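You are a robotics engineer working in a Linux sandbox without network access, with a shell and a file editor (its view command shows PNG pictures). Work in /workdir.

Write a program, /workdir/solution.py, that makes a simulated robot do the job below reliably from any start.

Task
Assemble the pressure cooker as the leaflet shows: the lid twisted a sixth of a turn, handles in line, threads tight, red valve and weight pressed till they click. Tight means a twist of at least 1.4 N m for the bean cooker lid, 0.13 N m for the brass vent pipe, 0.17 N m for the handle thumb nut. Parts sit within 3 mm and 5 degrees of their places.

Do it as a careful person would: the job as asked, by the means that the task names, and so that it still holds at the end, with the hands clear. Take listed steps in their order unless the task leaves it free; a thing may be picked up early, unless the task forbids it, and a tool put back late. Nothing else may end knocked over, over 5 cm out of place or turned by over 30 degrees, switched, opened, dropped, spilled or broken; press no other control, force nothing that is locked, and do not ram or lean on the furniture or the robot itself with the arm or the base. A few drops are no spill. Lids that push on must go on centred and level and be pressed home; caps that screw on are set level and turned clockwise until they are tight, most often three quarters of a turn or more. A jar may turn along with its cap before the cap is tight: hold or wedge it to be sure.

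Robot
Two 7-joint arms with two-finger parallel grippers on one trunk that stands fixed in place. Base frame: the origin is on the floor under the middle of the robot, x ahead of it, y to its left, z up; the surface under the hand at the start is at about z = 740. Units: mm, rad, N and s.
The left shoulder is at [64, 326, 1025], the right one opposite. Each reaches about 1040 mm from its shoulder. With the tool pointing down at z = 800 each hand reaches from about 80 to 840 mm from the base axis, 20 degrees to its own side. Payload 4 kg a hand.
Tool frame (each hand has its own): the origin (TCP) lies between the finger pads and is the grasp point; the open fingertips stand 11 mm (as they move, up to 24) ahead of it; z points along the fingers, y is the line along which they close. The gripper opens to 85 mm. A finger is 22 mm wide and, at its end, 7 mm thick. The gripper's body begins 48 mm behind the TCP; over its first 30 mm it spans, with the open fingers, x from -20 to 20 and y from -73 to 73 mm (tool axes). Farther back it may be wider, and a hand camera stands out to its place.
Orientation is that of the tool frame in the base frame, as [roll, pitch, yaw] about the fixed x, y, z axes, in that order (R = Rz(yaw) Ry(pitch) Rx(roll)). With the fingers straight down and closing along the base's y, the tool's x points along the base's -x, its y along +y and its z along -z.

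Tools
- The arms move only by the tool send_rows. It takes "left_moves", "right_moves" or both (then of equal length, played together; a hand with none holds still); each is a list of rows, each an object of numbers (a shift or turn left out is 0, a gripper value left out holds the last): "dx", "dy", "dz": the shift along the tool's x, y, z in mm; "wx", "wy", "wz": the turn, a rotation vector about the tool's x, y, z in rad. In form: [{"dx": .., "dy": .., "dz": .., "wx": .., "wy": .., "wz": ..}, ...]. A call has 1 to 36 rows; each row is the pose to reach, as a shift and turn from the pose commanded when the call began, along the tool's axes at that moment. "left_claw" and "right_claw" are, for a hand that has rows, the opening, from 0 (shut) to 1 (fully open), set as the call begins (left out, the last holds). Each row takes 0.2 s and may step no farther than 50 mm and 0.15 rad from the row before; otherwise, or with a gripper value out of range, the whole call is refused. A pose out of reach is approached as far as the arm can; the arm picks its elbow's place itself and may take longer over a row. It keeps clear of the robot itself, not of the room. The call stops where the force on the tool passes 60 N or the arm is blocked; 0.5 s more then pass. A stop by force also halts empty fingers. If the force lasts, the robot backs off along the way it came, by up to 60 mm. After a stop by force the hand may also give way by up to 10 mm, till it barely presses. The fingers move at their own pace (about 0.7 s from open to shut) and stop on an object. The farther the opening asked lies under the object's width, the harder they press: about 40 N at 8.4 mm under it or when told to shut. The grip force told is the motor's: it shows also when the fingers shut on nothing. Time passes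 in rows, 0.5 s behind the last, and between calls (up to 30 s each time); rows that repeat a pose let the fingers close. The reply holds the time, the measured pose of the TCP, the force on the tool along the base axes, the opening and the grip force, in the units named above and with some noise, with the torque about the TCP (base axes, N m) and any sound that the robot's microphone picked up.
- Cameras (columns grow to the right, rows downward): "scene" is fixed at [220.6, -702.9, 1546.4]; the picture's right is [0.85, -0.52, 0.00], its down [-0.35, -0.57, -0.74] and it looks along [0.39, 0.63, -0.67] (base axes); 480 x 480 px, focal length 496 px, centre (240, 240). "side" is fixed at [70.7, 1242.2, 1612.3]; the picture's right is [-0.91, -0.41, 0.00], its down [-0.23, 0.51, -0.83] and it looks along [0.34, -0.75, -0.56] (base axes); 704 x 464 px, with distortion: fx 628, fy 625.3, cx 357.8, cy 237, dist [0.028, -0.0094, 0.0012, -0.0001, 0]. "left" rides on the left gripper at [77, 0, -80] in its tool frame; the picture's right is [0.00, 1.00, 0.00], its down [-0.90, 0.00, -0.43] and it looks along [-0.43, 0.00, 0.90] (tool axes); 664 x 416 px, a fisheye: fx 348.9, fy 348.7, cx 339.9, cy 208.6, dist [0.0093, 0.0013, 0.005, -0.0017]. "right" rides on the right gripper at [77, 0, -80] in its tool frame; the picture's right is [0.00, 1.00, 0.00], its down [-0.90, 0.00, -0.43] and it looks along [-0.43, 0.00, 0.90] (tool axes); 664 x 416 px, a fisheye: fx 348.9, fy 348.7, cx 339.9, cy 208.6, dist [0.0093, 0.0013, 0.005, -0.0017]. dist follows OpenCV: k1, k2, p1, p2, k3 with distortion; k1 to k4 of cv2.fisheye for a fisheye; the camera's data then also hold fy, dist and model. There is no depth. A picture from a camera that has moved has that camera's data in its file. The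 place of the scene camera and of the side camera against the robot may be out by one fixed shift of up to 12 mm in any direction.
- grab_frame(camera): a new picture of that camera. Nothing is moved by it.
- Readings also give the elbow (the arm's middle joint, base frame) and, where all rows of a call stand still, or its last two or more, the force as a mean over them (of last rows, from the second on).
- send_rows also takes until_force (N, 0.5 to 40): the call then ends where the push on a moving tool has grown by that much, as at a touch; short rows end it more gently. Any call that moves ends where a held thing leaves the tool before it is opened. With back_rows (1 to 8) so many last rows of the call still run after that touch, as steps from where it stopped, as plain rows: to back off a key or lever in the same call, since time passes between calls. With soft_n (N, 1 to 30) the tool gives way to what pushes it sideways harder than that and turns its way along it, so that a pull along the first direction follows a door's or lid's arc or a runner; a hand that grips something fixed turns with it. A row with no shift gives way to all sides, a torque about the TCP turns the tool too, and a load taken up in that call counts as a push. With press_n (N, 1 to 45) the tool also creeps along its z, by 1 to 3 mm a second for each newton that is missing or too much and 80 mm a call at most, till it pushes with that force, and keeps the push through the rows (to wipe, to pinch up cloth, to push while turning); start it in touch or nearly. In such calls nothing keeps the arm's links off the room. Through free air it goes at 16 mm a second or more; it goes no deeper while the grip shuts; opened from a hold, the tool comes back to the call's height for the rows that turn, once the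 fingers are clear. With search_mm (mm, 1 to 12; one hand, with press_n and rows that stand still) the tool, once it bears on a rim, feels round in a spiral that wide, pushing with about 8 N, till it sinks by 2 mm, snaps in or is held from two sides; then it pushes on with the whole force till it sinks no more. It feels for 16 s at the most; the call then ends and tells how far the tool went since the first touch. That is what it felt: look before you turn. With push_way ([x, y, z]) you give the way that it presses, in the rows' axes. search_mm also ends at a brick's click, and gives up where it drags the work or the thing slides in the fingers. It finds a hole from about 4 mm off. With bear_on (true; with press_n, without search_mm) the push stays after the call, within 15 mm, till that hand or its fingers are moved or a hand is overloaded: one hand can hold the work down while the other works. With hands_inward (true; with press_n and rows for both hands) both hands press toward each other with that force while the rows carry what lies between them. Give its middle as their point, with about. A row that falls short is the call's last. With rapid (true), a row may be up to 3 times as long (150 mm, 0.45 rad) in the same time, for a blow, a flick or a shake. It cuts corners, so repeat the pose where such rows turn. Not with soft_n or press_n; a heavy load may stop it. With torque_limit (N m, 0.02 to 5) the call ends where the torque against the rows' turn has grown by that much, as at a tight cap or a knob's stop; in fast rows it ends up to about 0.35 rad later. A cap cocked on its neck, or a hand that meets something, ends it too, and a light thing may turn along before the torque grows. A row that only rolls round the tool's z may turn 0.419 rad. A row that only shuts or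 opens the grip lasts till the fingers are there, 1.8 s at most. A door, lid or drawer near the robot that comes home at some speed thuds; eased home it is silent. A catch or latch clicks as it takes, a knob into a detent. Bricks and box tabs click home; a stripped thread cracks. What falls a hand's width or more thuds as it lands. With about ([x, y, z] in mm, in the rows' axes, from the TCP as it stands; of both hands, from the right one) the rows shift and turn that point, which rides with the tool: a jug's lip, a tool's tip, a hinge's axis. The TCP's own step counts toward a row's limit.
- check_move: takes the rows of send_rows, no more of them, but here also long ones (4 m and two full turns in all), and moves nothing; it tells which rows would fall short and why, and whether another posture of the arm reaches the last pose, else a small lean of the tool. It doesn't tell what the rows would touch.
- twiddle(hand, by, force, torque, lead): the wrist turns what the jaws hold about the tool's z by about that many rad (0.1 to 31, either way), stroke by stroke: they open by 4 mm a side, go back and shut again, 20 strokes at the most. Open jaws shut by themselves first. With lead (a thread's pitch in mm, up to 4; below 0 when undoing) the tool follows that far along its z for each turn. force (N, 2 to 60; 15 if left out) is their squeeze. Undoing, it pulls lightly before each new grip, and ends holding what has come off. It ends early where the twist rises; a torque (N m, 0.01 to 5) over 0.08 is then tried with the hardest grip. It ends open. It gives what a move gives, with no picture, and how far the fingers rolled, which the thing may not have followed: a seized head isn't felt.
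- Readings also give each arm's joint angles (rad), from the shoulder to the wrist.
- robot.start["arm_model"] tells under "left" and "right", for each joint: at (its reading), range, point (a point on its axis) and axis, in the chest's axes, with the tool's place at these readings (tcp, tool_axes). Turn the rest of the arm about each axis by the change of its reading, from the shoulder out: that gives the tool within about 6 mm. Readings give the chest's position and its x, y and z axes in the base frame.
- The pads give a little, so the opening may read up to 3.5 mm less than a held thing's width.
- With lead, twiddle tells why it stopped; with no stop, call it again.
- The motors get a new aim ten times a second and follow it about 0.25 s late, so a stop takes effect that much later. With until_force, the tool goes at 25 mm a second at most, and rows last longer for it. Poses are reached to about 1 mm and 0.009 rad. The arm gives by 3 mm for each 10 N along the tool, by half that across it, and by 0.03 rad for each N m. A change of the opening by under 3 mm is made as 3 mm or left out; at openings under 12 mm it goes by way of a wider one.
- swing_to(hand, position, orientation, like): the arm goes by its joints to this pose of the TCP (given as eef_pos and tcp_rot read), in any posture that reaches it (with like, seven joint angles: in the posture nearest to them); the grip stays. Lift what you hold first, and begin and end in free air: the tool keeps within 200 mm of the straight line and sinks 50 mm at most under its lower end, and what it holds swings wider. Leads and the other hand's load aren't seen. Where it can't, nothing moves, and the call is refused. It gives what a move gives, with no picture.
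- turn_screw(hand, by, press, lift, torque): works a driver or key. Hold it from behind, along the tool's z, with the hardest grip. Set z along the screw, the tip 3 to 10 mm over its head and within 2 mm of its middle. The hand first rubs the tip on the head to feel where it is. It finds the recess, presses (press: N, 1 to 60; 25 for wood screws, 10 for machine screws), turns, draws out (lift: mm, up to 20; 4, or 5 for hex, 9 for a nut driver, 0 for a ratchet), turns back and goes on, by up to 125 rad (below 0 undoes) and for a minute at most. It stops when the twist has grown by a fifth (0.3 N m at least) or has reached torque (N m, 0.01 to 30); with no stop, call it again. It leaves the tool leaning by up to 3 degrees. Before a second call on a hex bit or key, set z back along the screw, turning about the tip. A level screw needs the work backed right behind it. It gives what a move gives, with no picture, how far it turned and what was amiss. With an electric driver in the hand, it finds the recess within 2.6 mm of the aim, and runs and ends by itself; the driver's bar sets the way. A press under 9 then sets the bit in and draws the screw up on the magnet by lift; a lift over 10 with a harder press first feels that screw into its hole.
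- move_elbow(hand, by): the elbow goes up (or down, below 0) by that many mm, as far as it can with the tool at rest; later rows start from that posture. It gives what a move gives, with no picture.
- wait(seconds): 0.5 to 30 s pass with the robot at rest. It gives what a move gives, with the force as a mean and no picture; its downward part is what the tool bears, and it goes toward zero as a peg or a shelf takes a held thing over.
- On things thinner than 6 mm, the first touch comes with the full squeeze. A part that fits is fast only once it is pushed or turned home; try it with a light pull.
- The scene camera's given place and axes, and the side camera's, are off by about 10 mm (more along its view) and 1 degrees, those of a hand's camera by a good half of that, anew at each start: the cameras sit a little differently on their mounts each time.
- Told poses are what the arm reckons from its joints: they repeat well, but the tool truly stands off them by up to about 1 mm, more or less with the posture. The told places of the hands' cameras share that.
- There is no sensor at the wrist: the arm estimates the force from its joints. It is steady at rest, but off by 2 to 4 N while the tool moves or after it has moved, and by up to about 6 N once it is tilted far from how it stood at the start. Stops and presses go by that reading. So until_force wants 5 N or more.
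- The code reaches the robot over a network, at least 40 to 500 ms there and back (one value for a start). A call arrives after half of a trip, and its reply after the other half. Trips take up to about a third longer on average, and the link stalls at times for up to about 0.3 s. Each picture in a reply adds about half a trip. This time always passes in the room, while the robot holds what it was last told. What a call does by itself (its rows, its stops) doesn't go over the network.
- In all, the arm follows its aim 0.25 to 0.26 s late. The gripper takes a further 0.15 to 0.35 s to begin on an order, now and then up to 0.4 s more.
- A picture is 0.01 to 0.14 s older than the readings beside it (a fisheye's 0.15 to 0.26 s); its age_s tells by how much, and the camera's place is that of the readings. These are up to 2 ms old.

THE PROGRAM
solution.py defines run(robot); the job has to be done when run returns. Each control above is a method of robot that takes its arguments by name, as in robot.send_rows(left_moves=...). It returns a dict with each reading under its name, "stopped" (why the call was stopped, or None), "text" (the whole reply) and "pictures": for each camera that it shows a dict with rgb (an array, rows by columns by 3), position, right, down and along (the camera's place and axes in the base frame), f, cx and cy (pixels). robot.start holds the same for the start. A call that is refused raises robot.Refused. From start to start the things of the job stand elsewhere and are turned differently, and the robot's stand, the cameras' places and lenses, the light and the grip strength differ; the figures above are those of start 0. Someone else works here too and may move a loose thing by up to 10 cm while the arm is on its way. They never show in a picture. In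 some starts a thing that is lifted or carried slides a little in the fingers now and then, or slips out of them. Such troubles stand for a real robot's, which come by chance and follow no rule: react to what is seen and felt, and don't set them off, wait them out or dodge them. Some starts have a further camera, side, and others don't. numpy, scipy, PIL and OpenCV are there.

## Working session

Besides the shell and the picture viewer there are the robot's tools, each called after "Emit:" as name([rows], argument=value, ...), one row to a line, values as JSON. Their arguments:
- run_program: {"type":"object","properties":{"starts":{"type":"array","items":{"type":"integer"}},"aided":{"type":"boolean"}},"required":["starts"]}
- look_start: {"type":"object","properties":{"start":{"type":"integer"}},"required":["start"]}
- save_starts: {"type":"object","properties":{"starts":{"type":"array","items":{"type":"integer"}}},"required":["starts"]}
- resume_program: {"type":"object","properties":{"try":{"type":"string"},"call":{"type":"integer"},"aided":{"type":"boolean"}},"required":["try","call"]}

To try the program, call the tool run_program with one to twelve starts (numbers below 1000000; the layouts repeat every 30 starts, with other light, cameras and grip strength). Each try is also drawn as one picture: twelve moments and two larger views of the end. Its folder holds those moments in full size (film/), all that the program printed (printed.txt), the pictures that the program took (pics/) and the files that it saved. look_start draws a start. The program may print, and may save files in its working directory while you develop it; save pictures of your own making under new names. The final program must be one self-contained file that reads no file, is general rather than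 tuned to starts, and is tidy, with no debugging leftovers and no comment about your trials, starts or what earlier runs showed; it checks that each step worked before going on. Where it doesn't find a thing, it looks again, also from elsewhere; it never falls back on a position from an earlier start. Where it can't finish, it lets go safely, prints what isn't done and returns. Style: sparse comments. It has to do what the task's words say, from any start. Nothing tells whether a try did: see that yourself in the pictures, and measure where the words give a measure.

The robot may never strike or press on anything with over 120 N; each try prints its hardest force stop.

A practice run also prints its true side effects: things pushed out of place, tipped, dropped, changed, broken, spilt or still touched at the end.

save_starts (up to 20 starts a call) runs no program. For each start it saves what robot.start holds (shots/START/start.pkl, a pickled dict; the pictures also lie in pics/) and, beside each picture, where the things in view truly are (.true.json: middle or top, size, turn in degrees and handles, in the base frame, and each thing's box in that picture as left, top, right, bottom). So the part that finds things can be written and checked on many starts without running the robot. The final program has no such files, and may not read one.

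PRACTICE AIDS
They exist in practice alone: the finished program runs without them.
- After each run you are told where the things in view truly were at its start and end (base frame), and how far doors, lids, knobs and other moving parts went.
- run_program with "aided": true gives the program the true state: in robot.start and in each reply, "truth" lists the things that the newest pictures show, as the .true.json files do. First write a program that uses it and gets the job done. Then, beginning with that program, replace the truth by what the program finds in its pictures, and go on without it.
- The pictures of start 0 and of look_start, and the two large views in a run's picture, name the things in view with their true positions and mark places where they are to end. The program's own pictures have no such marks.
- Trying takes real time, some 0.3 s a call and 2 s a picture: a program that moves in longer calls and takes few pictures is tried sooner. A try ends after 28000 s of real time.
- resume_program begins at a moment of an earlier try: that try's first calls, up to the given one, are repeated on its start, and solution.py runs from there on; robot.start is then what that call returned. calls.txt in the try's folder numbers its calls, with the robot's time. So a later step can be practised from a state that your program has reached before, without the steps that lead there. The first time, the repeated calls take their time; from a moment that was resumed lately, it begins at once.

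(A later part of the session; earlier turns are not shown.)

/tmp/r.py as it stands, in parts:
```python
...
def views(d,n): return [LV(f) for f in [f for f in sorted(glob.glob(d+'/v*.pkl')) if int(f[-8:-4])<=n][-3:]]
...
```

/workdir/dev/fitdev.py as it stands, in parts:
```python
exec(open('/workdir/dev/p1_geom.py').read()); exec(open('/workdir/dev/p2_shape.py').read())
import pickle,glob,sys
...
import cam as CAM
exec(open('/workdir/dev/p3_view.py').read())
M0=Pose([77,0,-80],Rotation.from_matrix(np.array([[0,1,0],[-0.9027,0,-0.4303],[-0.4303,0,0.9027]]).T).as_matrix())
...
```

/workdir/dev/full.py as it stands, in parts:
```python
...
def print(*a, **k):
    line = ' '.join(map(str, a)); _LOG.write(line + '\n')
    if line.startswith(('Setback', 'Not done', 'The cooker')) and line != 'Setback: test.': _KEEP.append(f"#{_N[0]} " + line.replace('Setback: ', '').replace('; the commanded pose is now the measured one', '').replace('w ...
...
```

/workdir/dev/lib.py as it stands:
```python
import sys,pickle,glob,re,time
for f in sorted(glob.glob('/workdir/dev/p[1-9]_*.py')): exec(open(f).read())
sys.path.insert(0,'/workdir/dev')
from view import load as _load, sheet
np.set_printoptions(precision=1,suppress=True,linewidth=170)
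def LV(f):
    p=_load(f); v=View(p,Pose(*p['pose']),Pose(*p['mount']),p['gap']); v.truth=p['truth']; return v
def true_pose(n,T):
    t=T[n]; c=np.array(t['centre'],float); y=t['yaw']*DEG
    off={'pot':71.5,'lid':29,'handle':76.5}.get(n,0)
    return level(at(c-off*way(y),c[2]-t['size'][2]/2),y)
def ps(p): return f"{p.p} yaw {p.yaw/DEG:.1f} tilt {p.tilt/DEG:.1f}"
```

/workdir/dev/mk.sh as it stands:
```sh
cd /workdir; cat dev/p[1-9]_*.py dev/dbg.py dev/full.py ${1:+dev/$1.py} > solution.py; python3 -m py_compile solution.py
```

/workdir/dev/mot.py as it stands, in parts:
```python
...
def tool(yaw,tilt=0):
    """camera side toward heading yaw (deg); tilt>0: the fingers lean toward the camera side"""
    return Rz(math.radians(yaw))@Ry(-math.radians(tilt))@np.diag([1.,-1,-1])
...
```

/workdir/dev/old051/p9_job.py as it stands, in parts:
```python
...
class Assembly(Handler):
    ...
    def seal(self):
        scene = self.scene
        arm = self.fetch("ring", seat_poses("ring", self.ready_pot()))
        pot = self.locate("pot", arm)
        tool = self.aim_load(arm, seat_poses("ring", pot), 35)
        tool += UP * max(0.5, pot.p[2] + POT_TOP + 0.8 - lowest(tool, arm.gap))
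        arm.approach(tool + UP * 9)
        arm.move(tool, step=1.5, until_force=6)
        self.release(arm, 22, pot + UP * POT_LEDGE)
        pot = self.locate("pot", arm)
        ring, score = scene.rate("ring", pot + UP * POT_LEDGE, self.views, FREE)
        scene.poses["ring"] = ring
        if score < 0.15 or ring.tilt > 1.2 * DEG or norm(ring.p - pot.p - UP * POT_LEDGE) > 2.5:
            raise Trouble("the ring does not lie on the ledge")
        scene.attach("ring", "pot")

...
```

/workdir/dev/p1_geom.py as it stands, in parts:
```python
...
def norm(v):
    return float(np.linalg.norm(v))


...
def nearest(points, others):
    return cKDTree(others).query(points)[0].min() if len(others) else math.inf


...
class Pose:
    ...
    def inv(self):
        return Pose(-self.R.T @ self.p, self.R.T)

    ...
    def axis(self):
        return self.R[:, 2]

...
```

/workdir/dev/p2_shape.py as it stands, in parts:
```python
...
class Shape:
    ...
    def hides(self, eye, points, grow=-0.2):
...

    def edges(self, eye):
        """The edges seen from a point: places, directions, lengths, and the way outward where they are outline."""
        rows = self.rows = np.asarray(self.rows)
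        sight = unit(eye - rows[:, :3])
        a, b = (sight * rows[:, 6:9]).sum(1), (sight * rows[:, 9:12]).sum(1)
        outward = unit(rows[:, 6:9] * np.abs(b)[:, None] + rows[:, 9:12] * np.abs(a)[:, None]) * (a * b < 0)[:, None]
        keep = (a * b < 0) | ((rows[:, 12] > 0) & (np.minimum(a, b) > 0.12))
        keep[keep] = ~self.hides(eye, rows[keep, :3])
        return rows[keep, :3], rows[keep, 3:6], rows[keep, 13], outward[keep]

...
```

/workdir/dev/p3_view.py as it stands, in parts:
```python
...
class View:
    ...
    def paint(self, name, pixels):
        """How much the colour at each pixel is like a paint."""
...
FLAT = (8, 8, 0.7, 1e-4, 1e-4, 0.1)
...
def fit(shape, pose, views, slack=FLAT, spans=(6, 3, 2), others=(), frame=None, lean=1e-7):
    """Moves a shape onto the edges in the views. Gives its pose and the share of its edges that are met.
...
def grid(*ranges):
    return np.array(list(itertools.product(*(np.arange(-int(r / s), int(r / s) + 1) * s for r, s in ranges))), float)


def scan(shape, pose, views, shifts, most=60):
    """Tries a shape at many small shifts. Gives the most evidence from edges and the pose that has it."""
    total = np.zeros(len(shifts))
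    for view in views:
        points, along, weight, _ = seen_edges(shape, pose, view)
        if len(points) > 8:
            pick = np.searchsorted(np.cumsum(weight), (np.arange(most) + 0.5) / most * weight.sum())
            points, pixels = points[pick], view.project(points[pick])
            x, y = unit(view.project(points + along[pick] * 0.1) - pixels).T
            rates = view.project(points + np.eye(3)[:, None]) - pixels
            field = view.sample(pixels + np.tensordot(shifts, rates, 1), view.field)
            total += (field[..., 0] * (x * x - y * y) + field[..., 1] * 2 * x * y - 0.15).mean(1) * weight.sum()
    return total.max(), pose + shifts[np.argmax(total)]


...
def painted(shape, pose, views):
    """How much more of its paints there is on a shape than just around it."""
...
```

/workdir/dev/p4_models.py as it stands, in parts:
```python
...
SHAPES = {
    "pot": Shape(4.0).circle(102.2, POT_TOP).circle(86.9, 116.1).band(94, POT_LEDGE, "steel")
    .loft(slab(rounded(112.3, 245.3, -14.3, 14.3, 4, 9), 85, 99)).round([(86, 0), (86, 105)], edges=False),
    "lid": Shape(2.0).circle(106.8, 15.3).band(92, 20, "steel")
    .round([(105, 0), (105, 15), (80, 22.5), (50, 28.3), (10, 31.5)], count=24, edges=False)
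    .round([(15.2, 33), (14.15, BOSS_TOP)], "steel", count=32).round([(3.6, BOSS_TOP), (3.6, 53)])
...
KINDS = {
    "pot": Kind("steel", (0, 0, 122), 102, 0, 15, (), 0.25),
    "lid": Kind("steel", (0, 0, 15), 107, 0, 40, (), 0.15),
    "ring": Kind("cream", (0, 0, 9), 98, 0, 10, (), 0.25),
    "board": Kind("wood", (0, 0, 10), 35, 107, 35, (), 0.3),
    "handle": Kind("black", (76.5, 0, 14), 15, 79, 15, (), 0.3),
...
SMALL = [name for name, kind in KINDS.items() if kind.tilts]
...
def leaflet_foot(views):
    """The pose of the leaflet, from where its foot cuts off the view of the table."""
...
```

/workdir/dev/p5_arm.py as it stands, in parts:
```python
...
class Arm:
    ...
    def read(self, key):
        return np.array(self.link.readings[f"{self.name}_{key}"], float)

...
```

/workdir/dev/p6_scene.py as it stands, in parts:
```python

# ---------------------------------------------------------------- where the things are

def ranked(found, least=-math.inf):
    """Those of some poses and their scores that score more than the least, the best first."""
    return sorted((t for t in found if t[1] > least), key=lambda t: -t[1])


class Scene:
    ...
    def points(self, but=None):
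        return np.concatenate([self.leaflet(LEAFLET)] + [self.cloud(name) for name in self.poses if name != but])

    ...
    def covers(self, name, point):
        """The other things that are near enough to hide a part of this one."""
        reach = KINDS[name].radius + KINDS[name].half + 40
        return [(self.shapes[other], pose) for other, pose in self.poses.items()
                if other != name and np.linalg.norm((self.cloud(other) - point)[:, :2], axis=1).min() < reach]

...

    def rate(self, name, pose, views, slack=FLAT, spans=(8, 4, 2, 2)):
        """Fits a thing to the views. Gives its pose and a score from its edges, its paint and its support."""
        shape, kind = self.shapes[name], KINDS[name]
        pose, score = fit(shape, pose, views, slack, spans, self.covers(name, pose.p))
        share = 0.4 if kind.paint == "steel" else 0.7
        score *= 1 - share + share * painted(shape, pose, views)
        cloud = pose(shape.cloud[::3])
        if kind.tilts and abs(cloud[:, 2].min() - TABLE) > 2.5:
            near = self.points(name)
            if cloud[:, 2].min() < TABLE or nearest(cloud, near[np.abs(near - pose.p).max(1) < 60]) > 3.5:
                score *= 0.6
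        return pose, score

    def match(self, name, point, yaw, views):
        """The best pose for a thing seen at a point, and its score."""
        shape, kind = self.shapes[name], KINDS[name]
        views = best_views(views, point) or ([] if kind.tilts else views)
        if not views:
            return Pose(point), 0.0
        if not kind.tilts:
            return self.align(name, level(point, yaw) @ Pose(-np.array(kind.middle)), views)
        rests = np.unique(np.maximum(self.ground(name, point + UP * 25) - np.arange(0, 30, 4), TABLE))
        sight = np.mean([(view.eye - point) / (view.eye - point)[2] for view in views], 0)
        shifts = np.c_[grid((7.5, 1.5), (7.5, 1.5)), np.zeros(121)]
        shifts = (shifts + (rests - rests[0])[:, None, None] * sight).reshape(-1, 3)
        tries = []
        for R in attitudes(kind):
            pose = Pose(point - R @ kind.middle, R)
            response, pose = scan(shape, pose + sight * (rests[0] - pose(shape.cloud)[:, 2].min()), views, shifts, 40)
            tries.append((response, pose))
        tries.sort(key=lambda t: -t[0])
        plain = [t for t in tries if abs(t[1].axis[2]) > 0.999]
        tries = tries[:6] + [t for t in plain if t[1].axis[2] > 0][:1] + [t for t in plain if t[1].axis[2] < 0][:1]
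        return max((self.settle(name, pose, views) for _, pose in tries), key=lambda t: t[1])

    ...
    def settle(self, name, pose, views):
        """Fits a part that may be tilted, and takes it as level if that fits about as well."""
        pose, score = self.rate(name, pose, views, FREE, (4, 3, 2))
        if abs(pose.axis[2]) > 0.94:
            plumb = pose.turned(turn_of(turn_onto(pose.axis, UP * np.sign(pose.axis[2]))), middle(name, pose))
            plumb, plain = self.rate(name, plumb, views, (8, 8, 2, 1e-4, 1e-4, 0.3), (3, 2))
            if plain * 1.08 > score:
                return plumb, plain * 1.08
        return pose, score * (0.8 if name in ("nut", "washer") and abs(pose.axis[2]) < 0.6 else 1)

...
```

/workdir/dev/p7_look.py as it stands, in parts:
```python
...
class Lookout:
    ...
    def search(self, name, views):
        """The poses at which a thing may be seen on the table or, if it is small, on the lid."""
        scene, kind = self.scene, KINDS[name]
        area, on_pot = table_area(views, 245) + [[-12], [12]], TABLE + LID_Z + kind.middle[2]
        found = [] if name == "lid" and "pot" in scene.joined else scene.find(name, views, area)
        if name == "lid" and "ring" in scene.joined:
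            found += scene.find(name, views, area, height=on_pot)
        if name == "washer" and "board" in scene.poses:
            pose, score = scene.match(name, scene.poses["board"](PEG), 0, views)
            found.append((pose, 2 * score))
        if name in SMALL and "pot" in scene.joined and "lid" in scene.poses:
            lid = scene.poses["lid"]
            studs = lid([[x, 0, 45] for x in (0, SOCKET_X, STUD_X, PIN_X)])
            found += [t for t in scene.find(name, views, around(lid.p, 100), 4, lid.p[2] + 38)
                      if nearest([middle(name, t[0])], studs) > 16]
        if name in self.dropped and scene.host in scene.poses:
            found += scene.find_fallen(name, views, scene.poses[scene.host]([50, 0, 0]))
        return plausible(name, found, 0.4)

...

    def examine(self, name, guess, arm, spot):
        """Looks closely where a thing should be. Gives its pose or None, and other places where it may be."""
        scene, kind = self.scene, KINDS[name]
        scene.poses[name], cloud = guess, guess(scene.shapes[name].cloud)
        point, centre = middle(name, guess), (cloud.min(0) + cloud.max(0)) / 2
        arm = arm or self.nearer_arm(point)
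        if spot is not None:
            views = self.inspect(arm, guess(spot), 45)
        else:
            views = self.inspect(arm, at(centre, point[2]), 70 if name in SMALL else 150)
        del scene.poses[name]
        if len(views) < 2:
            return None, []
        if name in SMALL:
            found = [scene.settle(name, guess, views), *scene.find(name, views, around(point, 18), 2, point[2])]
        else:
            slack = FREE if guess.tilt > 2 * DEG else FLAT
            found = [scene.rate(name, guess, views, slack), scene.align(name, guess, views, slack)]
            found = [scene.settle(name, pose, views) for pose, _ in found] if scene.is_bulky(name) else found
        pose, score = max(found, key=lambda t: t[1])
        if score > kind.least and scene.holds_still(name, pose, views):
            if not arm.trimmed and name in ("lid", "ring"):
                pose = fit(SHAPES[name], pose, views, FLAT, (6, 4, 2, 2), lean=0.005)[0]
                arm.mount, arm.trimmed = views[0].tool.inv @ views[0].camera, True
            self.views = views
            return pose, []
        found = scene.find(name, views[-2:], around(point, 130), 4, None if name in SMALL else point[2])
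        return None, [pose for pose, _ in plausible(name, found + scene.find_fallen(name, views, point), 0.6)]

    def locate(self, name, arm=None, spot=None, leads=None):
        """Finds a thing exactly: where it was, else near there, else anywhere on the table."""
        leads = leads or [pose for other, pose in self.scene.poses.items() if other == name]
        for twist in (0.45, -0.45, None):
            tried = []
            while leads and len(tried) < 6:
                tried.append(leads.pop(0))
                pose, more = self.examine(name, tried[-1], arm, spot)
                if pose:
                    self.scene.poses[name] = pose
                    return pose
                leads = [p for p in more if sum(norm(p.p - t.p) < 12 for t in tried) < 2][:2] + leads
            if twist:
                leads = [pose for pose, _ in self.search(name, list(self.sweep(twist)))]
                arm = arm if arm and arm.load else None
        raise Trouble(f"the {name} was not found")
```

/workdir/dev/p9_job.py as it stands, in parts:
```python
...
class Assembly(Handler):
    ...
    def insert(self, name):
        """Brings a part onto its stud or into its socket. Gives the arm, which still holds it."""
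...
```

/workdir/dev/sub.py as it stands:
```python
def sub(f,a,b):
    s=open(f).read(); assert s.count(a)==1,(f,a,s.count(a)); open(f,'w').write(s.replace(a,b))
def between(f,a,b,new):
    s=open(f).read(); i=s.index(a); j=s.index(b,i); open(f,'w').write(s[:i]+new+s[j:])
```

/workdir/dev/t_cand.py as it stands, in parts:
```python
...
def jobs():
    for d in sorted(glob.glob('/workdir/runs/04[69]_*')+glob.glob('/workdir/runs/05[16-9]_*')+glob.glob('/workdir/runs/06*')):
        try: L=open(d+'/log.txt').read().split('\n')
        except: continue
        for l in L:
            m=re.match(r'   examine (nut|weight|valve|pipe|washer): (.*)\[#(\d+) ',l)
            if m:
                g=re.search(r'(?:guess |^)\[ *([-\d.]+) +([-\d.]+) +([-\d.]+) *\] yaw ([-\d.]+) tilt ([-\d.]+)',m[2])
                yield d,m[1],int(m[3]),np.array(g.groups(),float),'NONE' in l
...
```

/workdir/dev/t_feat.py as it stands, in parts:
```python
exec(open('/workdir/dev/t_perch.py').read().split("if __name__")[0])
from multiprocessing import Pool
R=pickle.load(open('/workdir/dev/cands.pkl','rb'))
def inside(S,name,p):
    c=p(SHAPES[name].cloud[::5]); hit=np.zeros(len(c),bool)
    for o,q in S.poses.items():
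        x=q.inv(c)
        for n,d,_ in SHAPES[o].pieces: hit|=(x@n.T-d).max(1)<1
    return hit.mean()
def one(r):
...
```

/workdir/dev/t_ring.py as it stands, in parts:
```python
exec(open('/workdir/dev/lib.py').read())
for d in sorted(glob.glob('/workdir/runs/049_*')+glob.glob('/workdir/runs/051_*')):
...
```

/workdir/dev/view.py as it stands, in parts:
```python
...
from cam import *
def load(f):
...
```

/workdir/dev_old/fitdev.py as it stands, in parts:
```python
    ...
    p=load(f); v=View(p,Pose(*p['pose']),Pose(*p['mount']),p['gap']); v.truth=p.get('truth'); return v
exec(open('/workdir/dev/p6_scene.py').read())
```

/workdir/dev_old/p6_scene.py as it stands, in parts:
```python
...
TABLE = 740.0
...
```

```bash
cd /workdir; cat > /tmp/q.py <<'EOF'
import pickle,numpy as np
np.set_printoptions(precision=0,suppress=True)
R=pickle.load(open('/workdir/dev/feats.pkl','rb'))
def show(r): print(r['d'][-12:].replace('start',''),r['n'],' '.join(f"{k} {r[k]:.2f}" for k in ('score','e','emin','paint','peak','side','ins')),f"W {r['W']:.0f} tilt {r['tilt']:.0f} z {r['z']:.0f} err {r['err']:.0f}",r['mid'][:2])
name='nut'
T=[r for r in R if r['name']==name and r['err']<4]; F=[r for r in R if r['name']==name and r['err']>25 and r['ins']<.35]
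best={}
for r in T:
    k=r['d'],r['n']
    if k not in best or r['score']>best[k]['score']: best[k]=r
T=sorted([r for r in best.values() if '058_start196' not in r['d']],key=lambda r:r['score']); F.sort(key=lambda r:-r['score'])
for r in T[:8]: show(r)
print('-- false')
for r in F[:12]: show(r)
print('-- inside, true')
for r in sorted([r for r in R if r['err']<3],key=lambda r:-r['ins'])[:6]: print(r['name'],end=' '); show(r)
print('-- none though near')
for r in [r for r in R if r['err']<4 and r['none'] and r['name']=='valve' or r['n']==70 and '187' in r['d']]: print(r['name'],end=' '); show(r)
EOF
python3 /tmp/q.py
```

```text
058_186 137 score 0.26 e 0.35 emin 0.25 paint 0.34 peak 0.40 side 0.14 ins 0.00 W 223 tilt 38 z 738 err 2 [ 592. -452.]
058_186 76 score 0.27 e 0.37 emin 0.31 paint 0.35 peak 0.40 side 0.14 ins 0.00 W 222 tilt 38 z 738 err 2 [ 593. -452.]
057_186 125 score 0.28 e 0.37 emin 0.30 paint 0.38 peak 0.42 side 0.13 ins 0.00 W 224 tilt 38 z 738 err 2 [ 592. -452.]
/046_13 324 score 0.28 e 0.29 emin 0.27 paint 0.73 peak 0.41 side 0.16 ins 0.00 W 224 tilt 0 z 739 err 1 [ 844. -392.]
s/046_3 52 score 0.29 e 0.44 emin 0.36 paint 0.14 peak 0.44 side 0.11 ins 0.00 W 225 tilt 45 z 739 err 1 [ 658. -407.]
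057_183 52 score 0.30 e 0.46 emin 0.38 paint 0.11 peak 0.48 side 0.09 ins 0.00 W 255 tilt 44 z 740 err 1 [ 658. -407.]
057_186 64 score 0.30 e 0.39 emin 0.35 paint 0.40 peak 0.44 side 0.12 ins 0.00 W 222 tilt 39 z 738 err 2 [ 592. -452.]
057_183 109 score 0.30 e 0.47 emin 0.38 paint 0.12 peak 0.49 side 0.10 ins 0.00 W 256 tilt 45 z 740 err 1 [ 658. -407.]
-- false
058_196 1069 score 0.16 e 0.29 emin 0.20 paint 0.19 peak 0.32 side 0.29 ins 0.00 W 136 tilt 74 z 742 err 278 [841. -10.]
058_196 585 score 0.15 e 0.29 emin 0.17 paint 0.18 peak 0.31 side 0.30 ins 0.00 W 136 tilt 75 z 742 err 279 [841. -10.]
058_188 115 score 0.15 e 0.16 emin 0.09 paint 0.51 peak 0.14 side 0.09 ins 0.33 W 211 tilt 0 z 763 err 652 [852. 261.]
058_188 133 score 0.15 e 0.24 emin 0.21 paint 0.46 peak 0.21 side 0.13 ins 0.17 W 191 tilt 86 z 764 err 651 [851. 260.]
058_196 704 score 0.14 e 0.27 emin 0.19 paint 0.16 peak 0.31 side 0.30 ins 0.00 W 130 tilt 71 z 742 err 279 [841. -10.]
058_196 1063 score 0.14 e 0.26 emin 0.22 paint 0.16 peak 0.32 side 0.28 ins 0.00 W 147 tilt 69 z 742 err 278 [842. -11.]
058_188 121 score 0.14 e 0.22 emin 0.13 paint 0.47 peak 0.21 side 0.20 ins 0.12 W 187 tilt 97 z 761 err 652 [852. 261.]
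058_196 477 score 0.14 e 0.21 emin 0.21 paint 0.02 peak 0.32 side 0.19 ins 0.20 W 233 tilt 0 z 741 err 315 [ 526. -510.]
058_196 579 score 0.14 e 0.25 emin 0.19 paint 0.16 peak 0.30 side 0.27 ins 0.00 W 140 tilt 71 z 741 err 278 [842. -11.]
058_196 1177 score 0.14 e 0.21 emin 0.20 paint 0.02 peak 0.32 side 0.19 ins 0.20 W 240 tilt 0 z 742 err 315 [ 526. -510.]
058_196 655 score 0.13 e 0.19 emin 0.17 paint 0.00 peak 0.28 side 0.16 ins 0.27 W 253 tilt 0 z 886 err 340 [611.  33.]
058_196 1075 score 0.13 e 0.24 emin 0.17 paint 0.17 peak 0.27 side 0.25 ins 0.00 W 136 tilt 75 z 742 err 278 [841. -10.]
-- inside, true
washer /046_11 531 score 0.52 e 0.58 emin 0.36 paint 0.76 peak 0.70 side 0.21 ins 0.49 W 217 tilt 0 z 897 err 1 [545.  -3.]
washer /046_11 531 score 0.52 e 0.57 emin 0.34 paint 0.76 peak 0.70 side 0.22 ins 0.49 W 217 tilt 0 z 897 err 1 [545.  -3.]
washer /046_13 786 score 0.63 e 0.69 emin 0.67 paint 0.77 peak 0.74 side 0.20 ins 0.48 W 211 tilt 0 z 897 err 1 [526. 153.]
washer s/046_8 525 score 0.64 e 0.72 emin 0.69 paint 0.74 peak 0.77 side 0.22 ins 0.46 W 205 tilt 0 z 897 err 0 [573.   1.]
washer /046_13 786 score 0.63 e 0.69 emin 0.67 paint 0.77 peak 0.75 side 0.20 ins 0.44 W 211 tilt 0 z 897 err 1 [526. 153.]
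washer s/046_8 525 score 0.63 e 0.72 emin 0.70 paint 0.74 peak 0.77 side 0.23 ins 0.44 W 205 tilt 0 z 897 err 0 [573.   1.]
-- none though near
valve s/046_0 394 score 0.52 e 0.56 emin 0.51 paint 0.90 peak 0.64 side 0.12 ins 0.00 W 230 tilt 91 z 740 err 2 [ 559. -377.]
valve 056_173 385 score 0.54 e 0.60 emin 0.57 paint 0.86 peak 0.66 side 0.15 ins 0.00 W 216 tilt 95 z 740 err 1 [522. 460.]
valve 057_187 70 score 0.19 e 0.31 emin 0.01 paint 0.43 peak 0.35 side 0.08 ins 0.00 W 150 tilt 88 z 739 err 2 [511.   1.]
valve 057_187 70 score 0.02 e 0.06 emin 0.01 paint 0.00 peak 0.08 side 0.05 ins 0.00 W 143 tilt 41 z 740 err 28 [542.  -3.]
```

```bash
cd /workdir/dev; export OMP_NUM_THREADS=1; mkdir -p old058; cp p[1-9]_*.py old058/; sed -n 1,54p p1_geom.py; cat t_survey.py; cat > /tmp/ed.py <<'EOF'
import sys; sys.path.insert(0,'/workdir/dev')
from sub import *
between('p6_scene.py', '    def rate(', '    def match(', '''    def rate(self, name, pose, views, slack=FLAT, spans=(8, 4, 2, 2)):
        """Fits a thing to the views. Gives its pose and a score from its edges and its paint."""
        shape, share = self.shapes[name], 0.4 if KINDS[name].paint == "steel" else 0.7
        pose, score = fit(shape, pose, views, slack, spans, self.covers(name, pose.p))
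        score *= 1 - share + share * painted(shape, pose, views)
        return pose, score * (self.credit(name, pose, views) if name in SMALL else 1)

    def credit(self, name, pose, views):
        """Less than 1 where a small part would float, lie inside another thing, or fit as well a little aside."""
        cloud, near = pose(SHAPES[name].cloud[::3]), self.points(name)
        gap = abs(cloud[:, 2].min() - TABLE)
        if cloud[:, 2].min() > TABLE + 2.5:
            gap = min(gap, nearest(cloud, near[np.abs(near - pose.p).max(1) < 60]) - 0.5)
        inside = max((shape.contains(place.inv(cloud)).mean() for shape, place in self.covers(name, pose.p)), default=0)
        here, aside = (scan(SHAPES[name], pose, views, shifts, bias=0)[0] for shifts in (NEARBY, ASIDE))
        return math.prod(np.interp(x, span, (1, least)) for x, span, least in (
            (gap, (2.5, 4.5), 0.6), (inside, (0.25, 0.5), 0.2), (aside / max(here, 1), (0.6, 0.9), 0.5)))

''')
sub('p6_scene.py', '''where the things are

''', '''where the things are

NEARBY = grid((1, 0.5), (1, 0.5), (0, 1))
ASIDE = np.array([shift for shift in grid((10, 1), (10, 1), (0, 1)) if 7 < norm(shift) < 10])


''')
sub('p6_scene.py', '''return pose, score * (0.8 if name in ("nut", "washer") and abs(pose.axis[2]) < 0.6 else 1)''', '''return pose, score * (0.8 if name == "washer" and abs(pose.axis[2]) < 0.6 else 1)''')
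sub('p2_shape.py', '    def edges(self, eye):', '''    def contains(self, points):
        return self.hides(points, points, -1)

    def edges(self, eye):''')
sub('p3_view.py', 'def scan(shape, pose, views, shifts, most=60):', 'def scan(shape, pose, views, shifts, most=60, bias=0.15):')
sub('p3_view.py', '2 * x * y - 0.15)', '2 * x * y - bias)')
EOF
python3 /tmp/ed.py; cp cands.pkl cands_old.pkl; cd ..; time python3 dev/t_cand.py; python3 dev/t_feat.py
```

```text
import collections
import functools
import itertools
import math
import re

import cv2
import numpy as np
from scipy import ndimage
from scipy.linalg import block_diag
from scipy.spatial import cKDTree
from scipy.spatial.transform import Rotation

UP = np.array([0.0, 0.0, 1.0])
DEG = math.pi / 180


def unit(v):
    v = np.asarray(v, float)
    return v / (np.linalg.norm(v, axis=-1, keepdims=True) + 1e-12)


def norm(v):
    return float(np.linalg.norm(v))


def wrap(a):
    return (a + math.pi) % (2 * math.pi) - math.pi


def way(yaw):
    return np.array([math.cos(yaw), math.sin(yaw), 0.0])


def heading(v):
    return math.atan2(v[1], v[0])


def at(p, z):
    return np.array([p[0], p[1], z], float)


def around(p, reach):
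    return np.array([p[:2] - reach, p[:2] + reach])


def nearest(points, others):
    return cKDTree(others).query(points)[0].min() if len(others) else math.inf


def turn(vector):
    return Rotation.from_rotvec(np.asarray(vector, float)).as_matrix()


exec(open('/workdir/dev/data.py').read())
from multiprocessing import Pool
cv2.setNumThreads(1)
def one(s):
    t=time.time(); M=mounts(s); vs=remount(tagged(s,'survey'),M); T=vs[-1].truth; J=Lookout.__new__(Lookout); S=J.scene=Scene(); out=[]; res={}; area=table_area(vs,245); res['area']=area.ravel()
    for n in KINDS:
        f=J.search(n,vs)
        if not f: out.append(f'{n} NONE'); continue
        S.poses[n]=f[0][0]; e=err(n,f[0][0],T); res[n]=(f[0][1],*e)
        if e[0]>8 or abs(e[1])>(15 if KINDS[n].tilts else 3) or not f[0][1]>max(1.2*KINDS[n].least,1.6*max([t[1] for t in f[1:]],default=0)): out.append(f"{n}(t{T[n]['tilt']}) "+' '.join('%.2f/%.0f/%.0f'%(sc,*err(n,P,T)) for P,sc in f[:3]))
    pickle.dump(({k:(p.p,p.R) for k,p in S.poses.items()},{h:(M[h].p,M[h].R) for h in('left','right')}),open(f'/tmp/sv{s}.pkl','wb'))
    if out: print(s,'%.0fs'%(time.time()-t),' | '.join(out),flush=True)
    return res
R=Pool(2).map(one,[int(a) for a in sys.argv[1:]] or list(RUNS),1)
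print(np.array([r['area'] for r in R])[:,[0,1,3]].T)
for n in KINDS:
    E=np.array([r[n] for r in R if n in r]); ok=E[:,1]<8; print(n,ok.sum(),'score',np.quantile(E[ok,0],[0,.1,.5]),'err',np.quantile(E[ok,1],[.5,1]),np.quantile(np.abs(E[ok,2]),[.5,1]))
910 207
521
793
real	2m53.435s
user	5m40.016s
sys	0m1.230s
```

```bash
cd /workdir; ls -la dev/feats.pkl dev/cands.pkl; grep -n "def credit" dev/p6_scene.py; cat > /tmp/q.py <<'EOF'
import pickle,numpy as np
np.set_printoptions(precision=0,suppress=True)
R=pickle.load(open('/workdir/dev/feats.pkl','rb'))
def show(r): print(r['d'][-12:].replace('start',''),r['n'],' '.join(f"{k} {r[k]:.2f}" for k in ('score','e','paint','peak','side','ins')),f"tilt {r['tilt']:.0f} z {r['z']:.0f} err {r['err']:.0f}",r['mid'][:2])
for name in ('nut','weight','valve','pipe','washer'):
    A=[r for r in R if r['name']==name]; best={}
    for r in A:
        k=r['d'],r['n']
        if k not in best or r['score']>best[k]['score']: best[k]=r
    T=sorted([r for r in best.values() if r['err']<4],key=lambda r:r['score']); F=sorted([r for r in best.values() if r['err']>=4],key=lambda r:-r['score'])
    print('==',name,len(T),len(F), np.quantile([r['score'] for r in T],[.1,.25,.5])*100)
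    for r in T[:5 if name=='nut' else 3]: show(r)
    print('-- false')
    for r in F[:8 if name=='nut' else 3]: show(r)
EOF
python3 /tmp/q.py
```

```text
-rw-r--r-- 1 agent agent 264332 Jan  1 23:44 dev/cands.pkl
-rw-r--r-- 1 agent agent 464421 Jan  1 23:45 dev/feats.pkl
63:    def credit(self, name, pose, views):
== nut 155 80 [23. 31. 45.]
058_196 1220 score 0.12 e 0.17 paint 0.29 peak 0.19 side 0.11 ins 0.00 tilt 72 z 739 err 4 [ 717. -262.]
058_196 264 score 0.16 e 0.22 paint 0.31 peak 0.22 side 0.08 ins 0.00 tilt 74 z 738 err 3 [ 717. -262.]
058_196 823 score 0.22 e 0.29 paint 0.36 peak 0.29 side 0.14 ins 0.00 tilt 88 z 738 err 2 [ 716. -260.]
058_196 817 score 0.22 e 0.28 paint 0.44 peak 0.27 side 0.13 ins 0.00 tilt 90 z 738 err 2 [ 716. -260.]
058_196 252 score 0.22 e 0.29 paint 0.32 peak 0.29 side 0.14 ins 0.00 tilt 89 z 738 err 2 [ 716. -260.]
-- false
/049_17 292 score 0.41 e 0.49 paint 0.81 peak 0.58 side 0.19 ins 0.00 tilt 0 z 743 err 4 [543. 244.]
/049_17 264 score 0.34 e 0.42 paint 0.52 peak 0.56 side 0.22 ins 0.00 tilt 2 z 743 err 4 [480. 584.]
058_188 133 score 0.18 e 0.24 paint 0.46 peak 0.21 side 0.13 ins 0.17 tilt 86 z 764 err 651 [851. 260.]
058_196 1016 score 0.16 e 0.14 paint 0.00 peak 0.20 side 0.13 ins 0.48 tilt 99 z 738 err 263 [ 486. -132.]
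058_196 477 score 0.14 e 0.21 paint 0.02 peak 0.32 side 0.19 ins 0.20 tilt 0 z 741 err 315 [ 526. -510.]
058_196 1177 score 0.14 e 0.21 paint 0.02 peak 0.32 side 0.19 ins 0.20 tilt 0 z 742 err 315 [ 526. -510.]
058_188 115 score 0.13 e 0.16 paint 0.51 peak 0.14 side 0.09 ins 0.33 tilt 0 z 763 err 652 [852. 261.]
058_196 655 score 0.13 e 0.19 paint 0.00 peak 0.28 side 0.16 ins 0.27 tilt 0 z 886 err 340 [611.  33.]
== weight 65 24 [22. 23. 29.]
s/046_5 163 score 0.21 e 0.42 paint 0.26 peak 0.58 side 0.15 ins 0.00 tilt 133 z 739 err 1 [ 863. -230.]
s/046_5 115 score 0.21 e 0.47 paint 0.21 peak 0.60 side 0.18 ins 0.00 tilt 134 z 740 err 1 [ 863. -230.]
s/046_5 121 score 0.21 e 0.46 paint 0.22 peak 0.60 side 0.17 ins 0.00 tilt 134 z 739 err 1 [ 863. -230.]
-- false
058_186 696 score 0.10 e 0.23 paint 0.15 peak 0.36 side 0.20 ins 0.53 tilt 163 z 889 err 497 [583. -39.]
s/046_6 1204 score 0.09 e 0.16 paint 0.36 peak 0.12 side 0.07 ins 0.00 tilt 70 z 742 err 1681 [ 890. -124.]
058_186 690 score 0.08 e 0.13 paint 0.43 peak 0.17 side 0.10 ins 0.00 tilt 47 z 739 err 522 [ 888. -128.]
== valve 36 7 [52. 63. 70.]
057_187 70 score 0.19 e 0.31 paint 0.43 peak 0.35 side 0.08 ins 0.00 tilt 88 z 739 err 2 [511.   1.]
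/046_13 618 score 0.51 e 0.51 paint 0.90 peak 0.64 side 0.14 ins 0.00 tilt 180 z 739 err 1 [587. 489.]
s/046_0 447 score 0.52 e 0.52 paint 0.88 peak 0.66 side 0.07 ins 0.00 tilt 180 z 739 err 1 [ 545. -515.]
-- false
/046_13 612 score 0.02 e 0.08 paint 0.00 peak 0.08 side 0.16 ins 0.00 tilt 85 z 740 err 20 [573. 472.]
051_123 378 score 0.00 e 0.00 paint 0.00 peak 0.00 side 0.01 ins 0.00 tilt 0 z 741 err 54 [ 737. -355.]
s/046_0 423 score 0.00 e 0.00 paint 0.00 peak 0.00 side 0.00 ins 0.00 tilt 0 z 740 err 154 [ 555. -361.]
== pipe 58 35 [44. 47. 50.]
056_168 507 score 0.37 e 0.50 paint 0.63 peak 0.56 side 0.11 ins 0.02 tilt 80 z 740 err 2 [ 446. -297.]
s/046_5 741 score 0.40 e 0.55 paint 0.53 peak 0.64 side 0.21 ins 0.00 tilt 0 z 739 err 1 [ 526. -495.]
051_128 516 score 0.43 e 0.55 paint 0.62 peak 0.66 side 0.17 ins 0.00 tilt 0 z 739 err 2 [ 540. -631.]
-- false
056_172 480 score 0.61 e 0.73 paint 0.77 peak 0.72 side 0.22 ins 0.00 tilt 89 z 740 err 5 [ 525. -510.]
057_182 510 score 0.60 e 0.69 paint 0.83 peak 0.72 side 0.23 ins 0.00 tilt 90 z 740 err 5 [ 598. -524.]
057_181 507 score 0.60 e 0.70 paint 0.78 peak 0.72 side 0.21 ins 0.00 tilt 90 z 740 err 4 [ 510. -495.]
== washer 33 2 [35. 39. 42.]
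s/046_9 528 score 0.22 e 0.29 paint 0.58 peak 0.37 side 0.12 ins 0.11 tilt 0 z 758 err 1 [ 561. -111.]
057_186 522 score 0.31 e 0.33 paint 0.83 peak 0.52 side 0.15 ins 0.11 tilt 0 z 757 err 1 [ 495. -247.]
057_179 393 score 0.34 e 0.36 paint 0.82 peak 0.54 side 0.12 ins 0.13 tilt 0 z 758 err 1 [ 465. -195.]
-- false
058_189 553 score 0.00 e 0.01 paint 0.00 peak 0.01 side 0.03 ins 0.39 tilt 0 z 750 err 34 [ 553. -166.]
s/046_0 579 score 0.00 e 0.00 paint 0.00 peak 0.00 side 0.06 ins 0.00 tilt 0 z 740 err 33 [ 556. -360.]
```

```bash
cd /workdir/dev; export OMP_NUM_THREADS=1; cat > /tmp/ed.py <<'EOF'
import sys; sys.path.insert(0,'/workdir/dev')
from sub import *
sub('p7_look.py', 'def examine(self, name, guess, arm, spot):', 'def examine(self, name, guess, arm, spot, least):')
sub('p7_look.py', 'if score > kind.least and scene.holds_still', 'if score > least and scene.holds_still')
sub('p7_look.py', 'scene, kind = self.scene, KINDS[name]\n        scene.poses[name], cloud', 'scene = self.scene\n        scene.poses[name], cloud')
sub('p7_look.py', '''        for twist in (0.45, -0.45, None):
            tried = []
''', '''        for share, twist in (0.8, 0.45), (0.7, -0.45), (0.6, None):
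            tried, least = [], KINDS[name].least * (share if name in SMALL else 1)
''')
sub('p7_look.py', 'self.examine(name, tried[-1], arm, spot)', 'self.examine(name, tried[-1], arm, spot, least)')
EOF
python3 /tmp/ed.py; cd ..; sh dev/mk.sh; time python3 dev/t_survey.py 2>&1 | cut -c1-200 | tail -40
```

```text
multiprocessing.pool.RemoteTraceback: 
"""
Traceback (most recent call last):
  File "/workdir/dev/t_survey.py", line 7, in one
    f=J.search(n,vs)
  File "<string>", line 63, in search
AttributeError: 'Lookout' object has no attribute 'dropped'
"""

The above exception was the direct cause of the following exception:

Traceback (most recent call last):
  File "/workdir/dev/t_survey.py", line 14, in <module>
    R=Pool(2).map(one,[int(a) for a in sys.argv[1:]] or list(RUNS),1)
AttributeError: 'Lookout' object has no attribute 'dropped'
real	0m17.882s
user	0m33.490s
sys	0m0.497s
```

```bash
cd /workdir; export OMP_NUM_THREADS=1; cat > dev/t_survey2.py <<'EOF'
import sys
exec(open('/workdir/dev/lib.py').read().replace("/workdir/dev/p[1-9]", f"/workdir/dev/{sys.argv[1]}/p[1-9]"))
from multiprocessing import Pool
cv2.setNumThreads(1)
def one(d):
    L=open(d+'/log.txt').read(); n0=int(re.search(r'== sweep +\[#(\d+)',L)[1]); fs=sorted(glob.glob(d+'/v*.pkl'))
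    sw=[f for f in fs if int(f[-8:-4])>n0][:7]; M={}
    for f in fs[30:90]:
        p=pickle.load(open(f,'rb')); M[p['hand']]=Pose(*p['mount'])
    vs=[]
    for f in sw:
        v=LV(f); h=pickle.load(open(f,'rb'))['hand']
        if h in M: v.camera=v.tool@M[h]
        vs.append(v)
    T=vs[-1].truth; J=Lookout.__new__(Lookout); J.dropped=set(); S=J.scene=Scene(); S.leaflet=leaflet_foot(vs); out=[]; bad=unsure=0; t0=time.time()
    def err(n,p):
        if n not in T: return -1
        if n in SMALL: c=p(SHAPES[n].cloud); return norm((c.min(0)+c.max(0))/2-T[n]['centre'])
        return norm(p.p-true_pose(n,T).p)
    for n,k in KINDS.items():
        f=J.search(n,vs)
        sure=f and f[0][1]>max(1.2*k.least,1.6*max([t[1] for t in f[1:]],default=0))
        good=[p for p,_ in f if err(n,p)<12]
        if good: S.poses[n]=good[0]
        unsure+=not sure
        if n in SMALL and (not f or err(n,f[0][0])>12): bad+=1; out.append(f"{n}{'!' if sure else ''} "+' '.join('%.2f/%.0f'%(s,err(n,p)) for p,s in f[:4]))
    if out: print(d[-7:],' | '.join(out),flush=True)
    return bad,unsure,time.time()-t0
R=np.array(Pool(2).map(one,sorted(glob.glob('/workdir/runs/05[678]_*')),1)); print(R.sum(0))
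EOF
python3 dev/t_survey2.py old058; python3 dev/t_survey2.py .
```

```text
tart186 nut 0.39/316 0.32/1 0.20/1143 0.19/389
tart186 nut 0.39/318 0.32/1 0.21/393 0.20/801
tart188 nut 0.29/469 0.28/1 0.24/652 0.15/1010
tart200 nut 0.38/492 0.34/1 0.29/839 0.18/419
[  4.   30.  475.3]
tart179 pipe 0.24/13
[  1.   28.  494.4]
```

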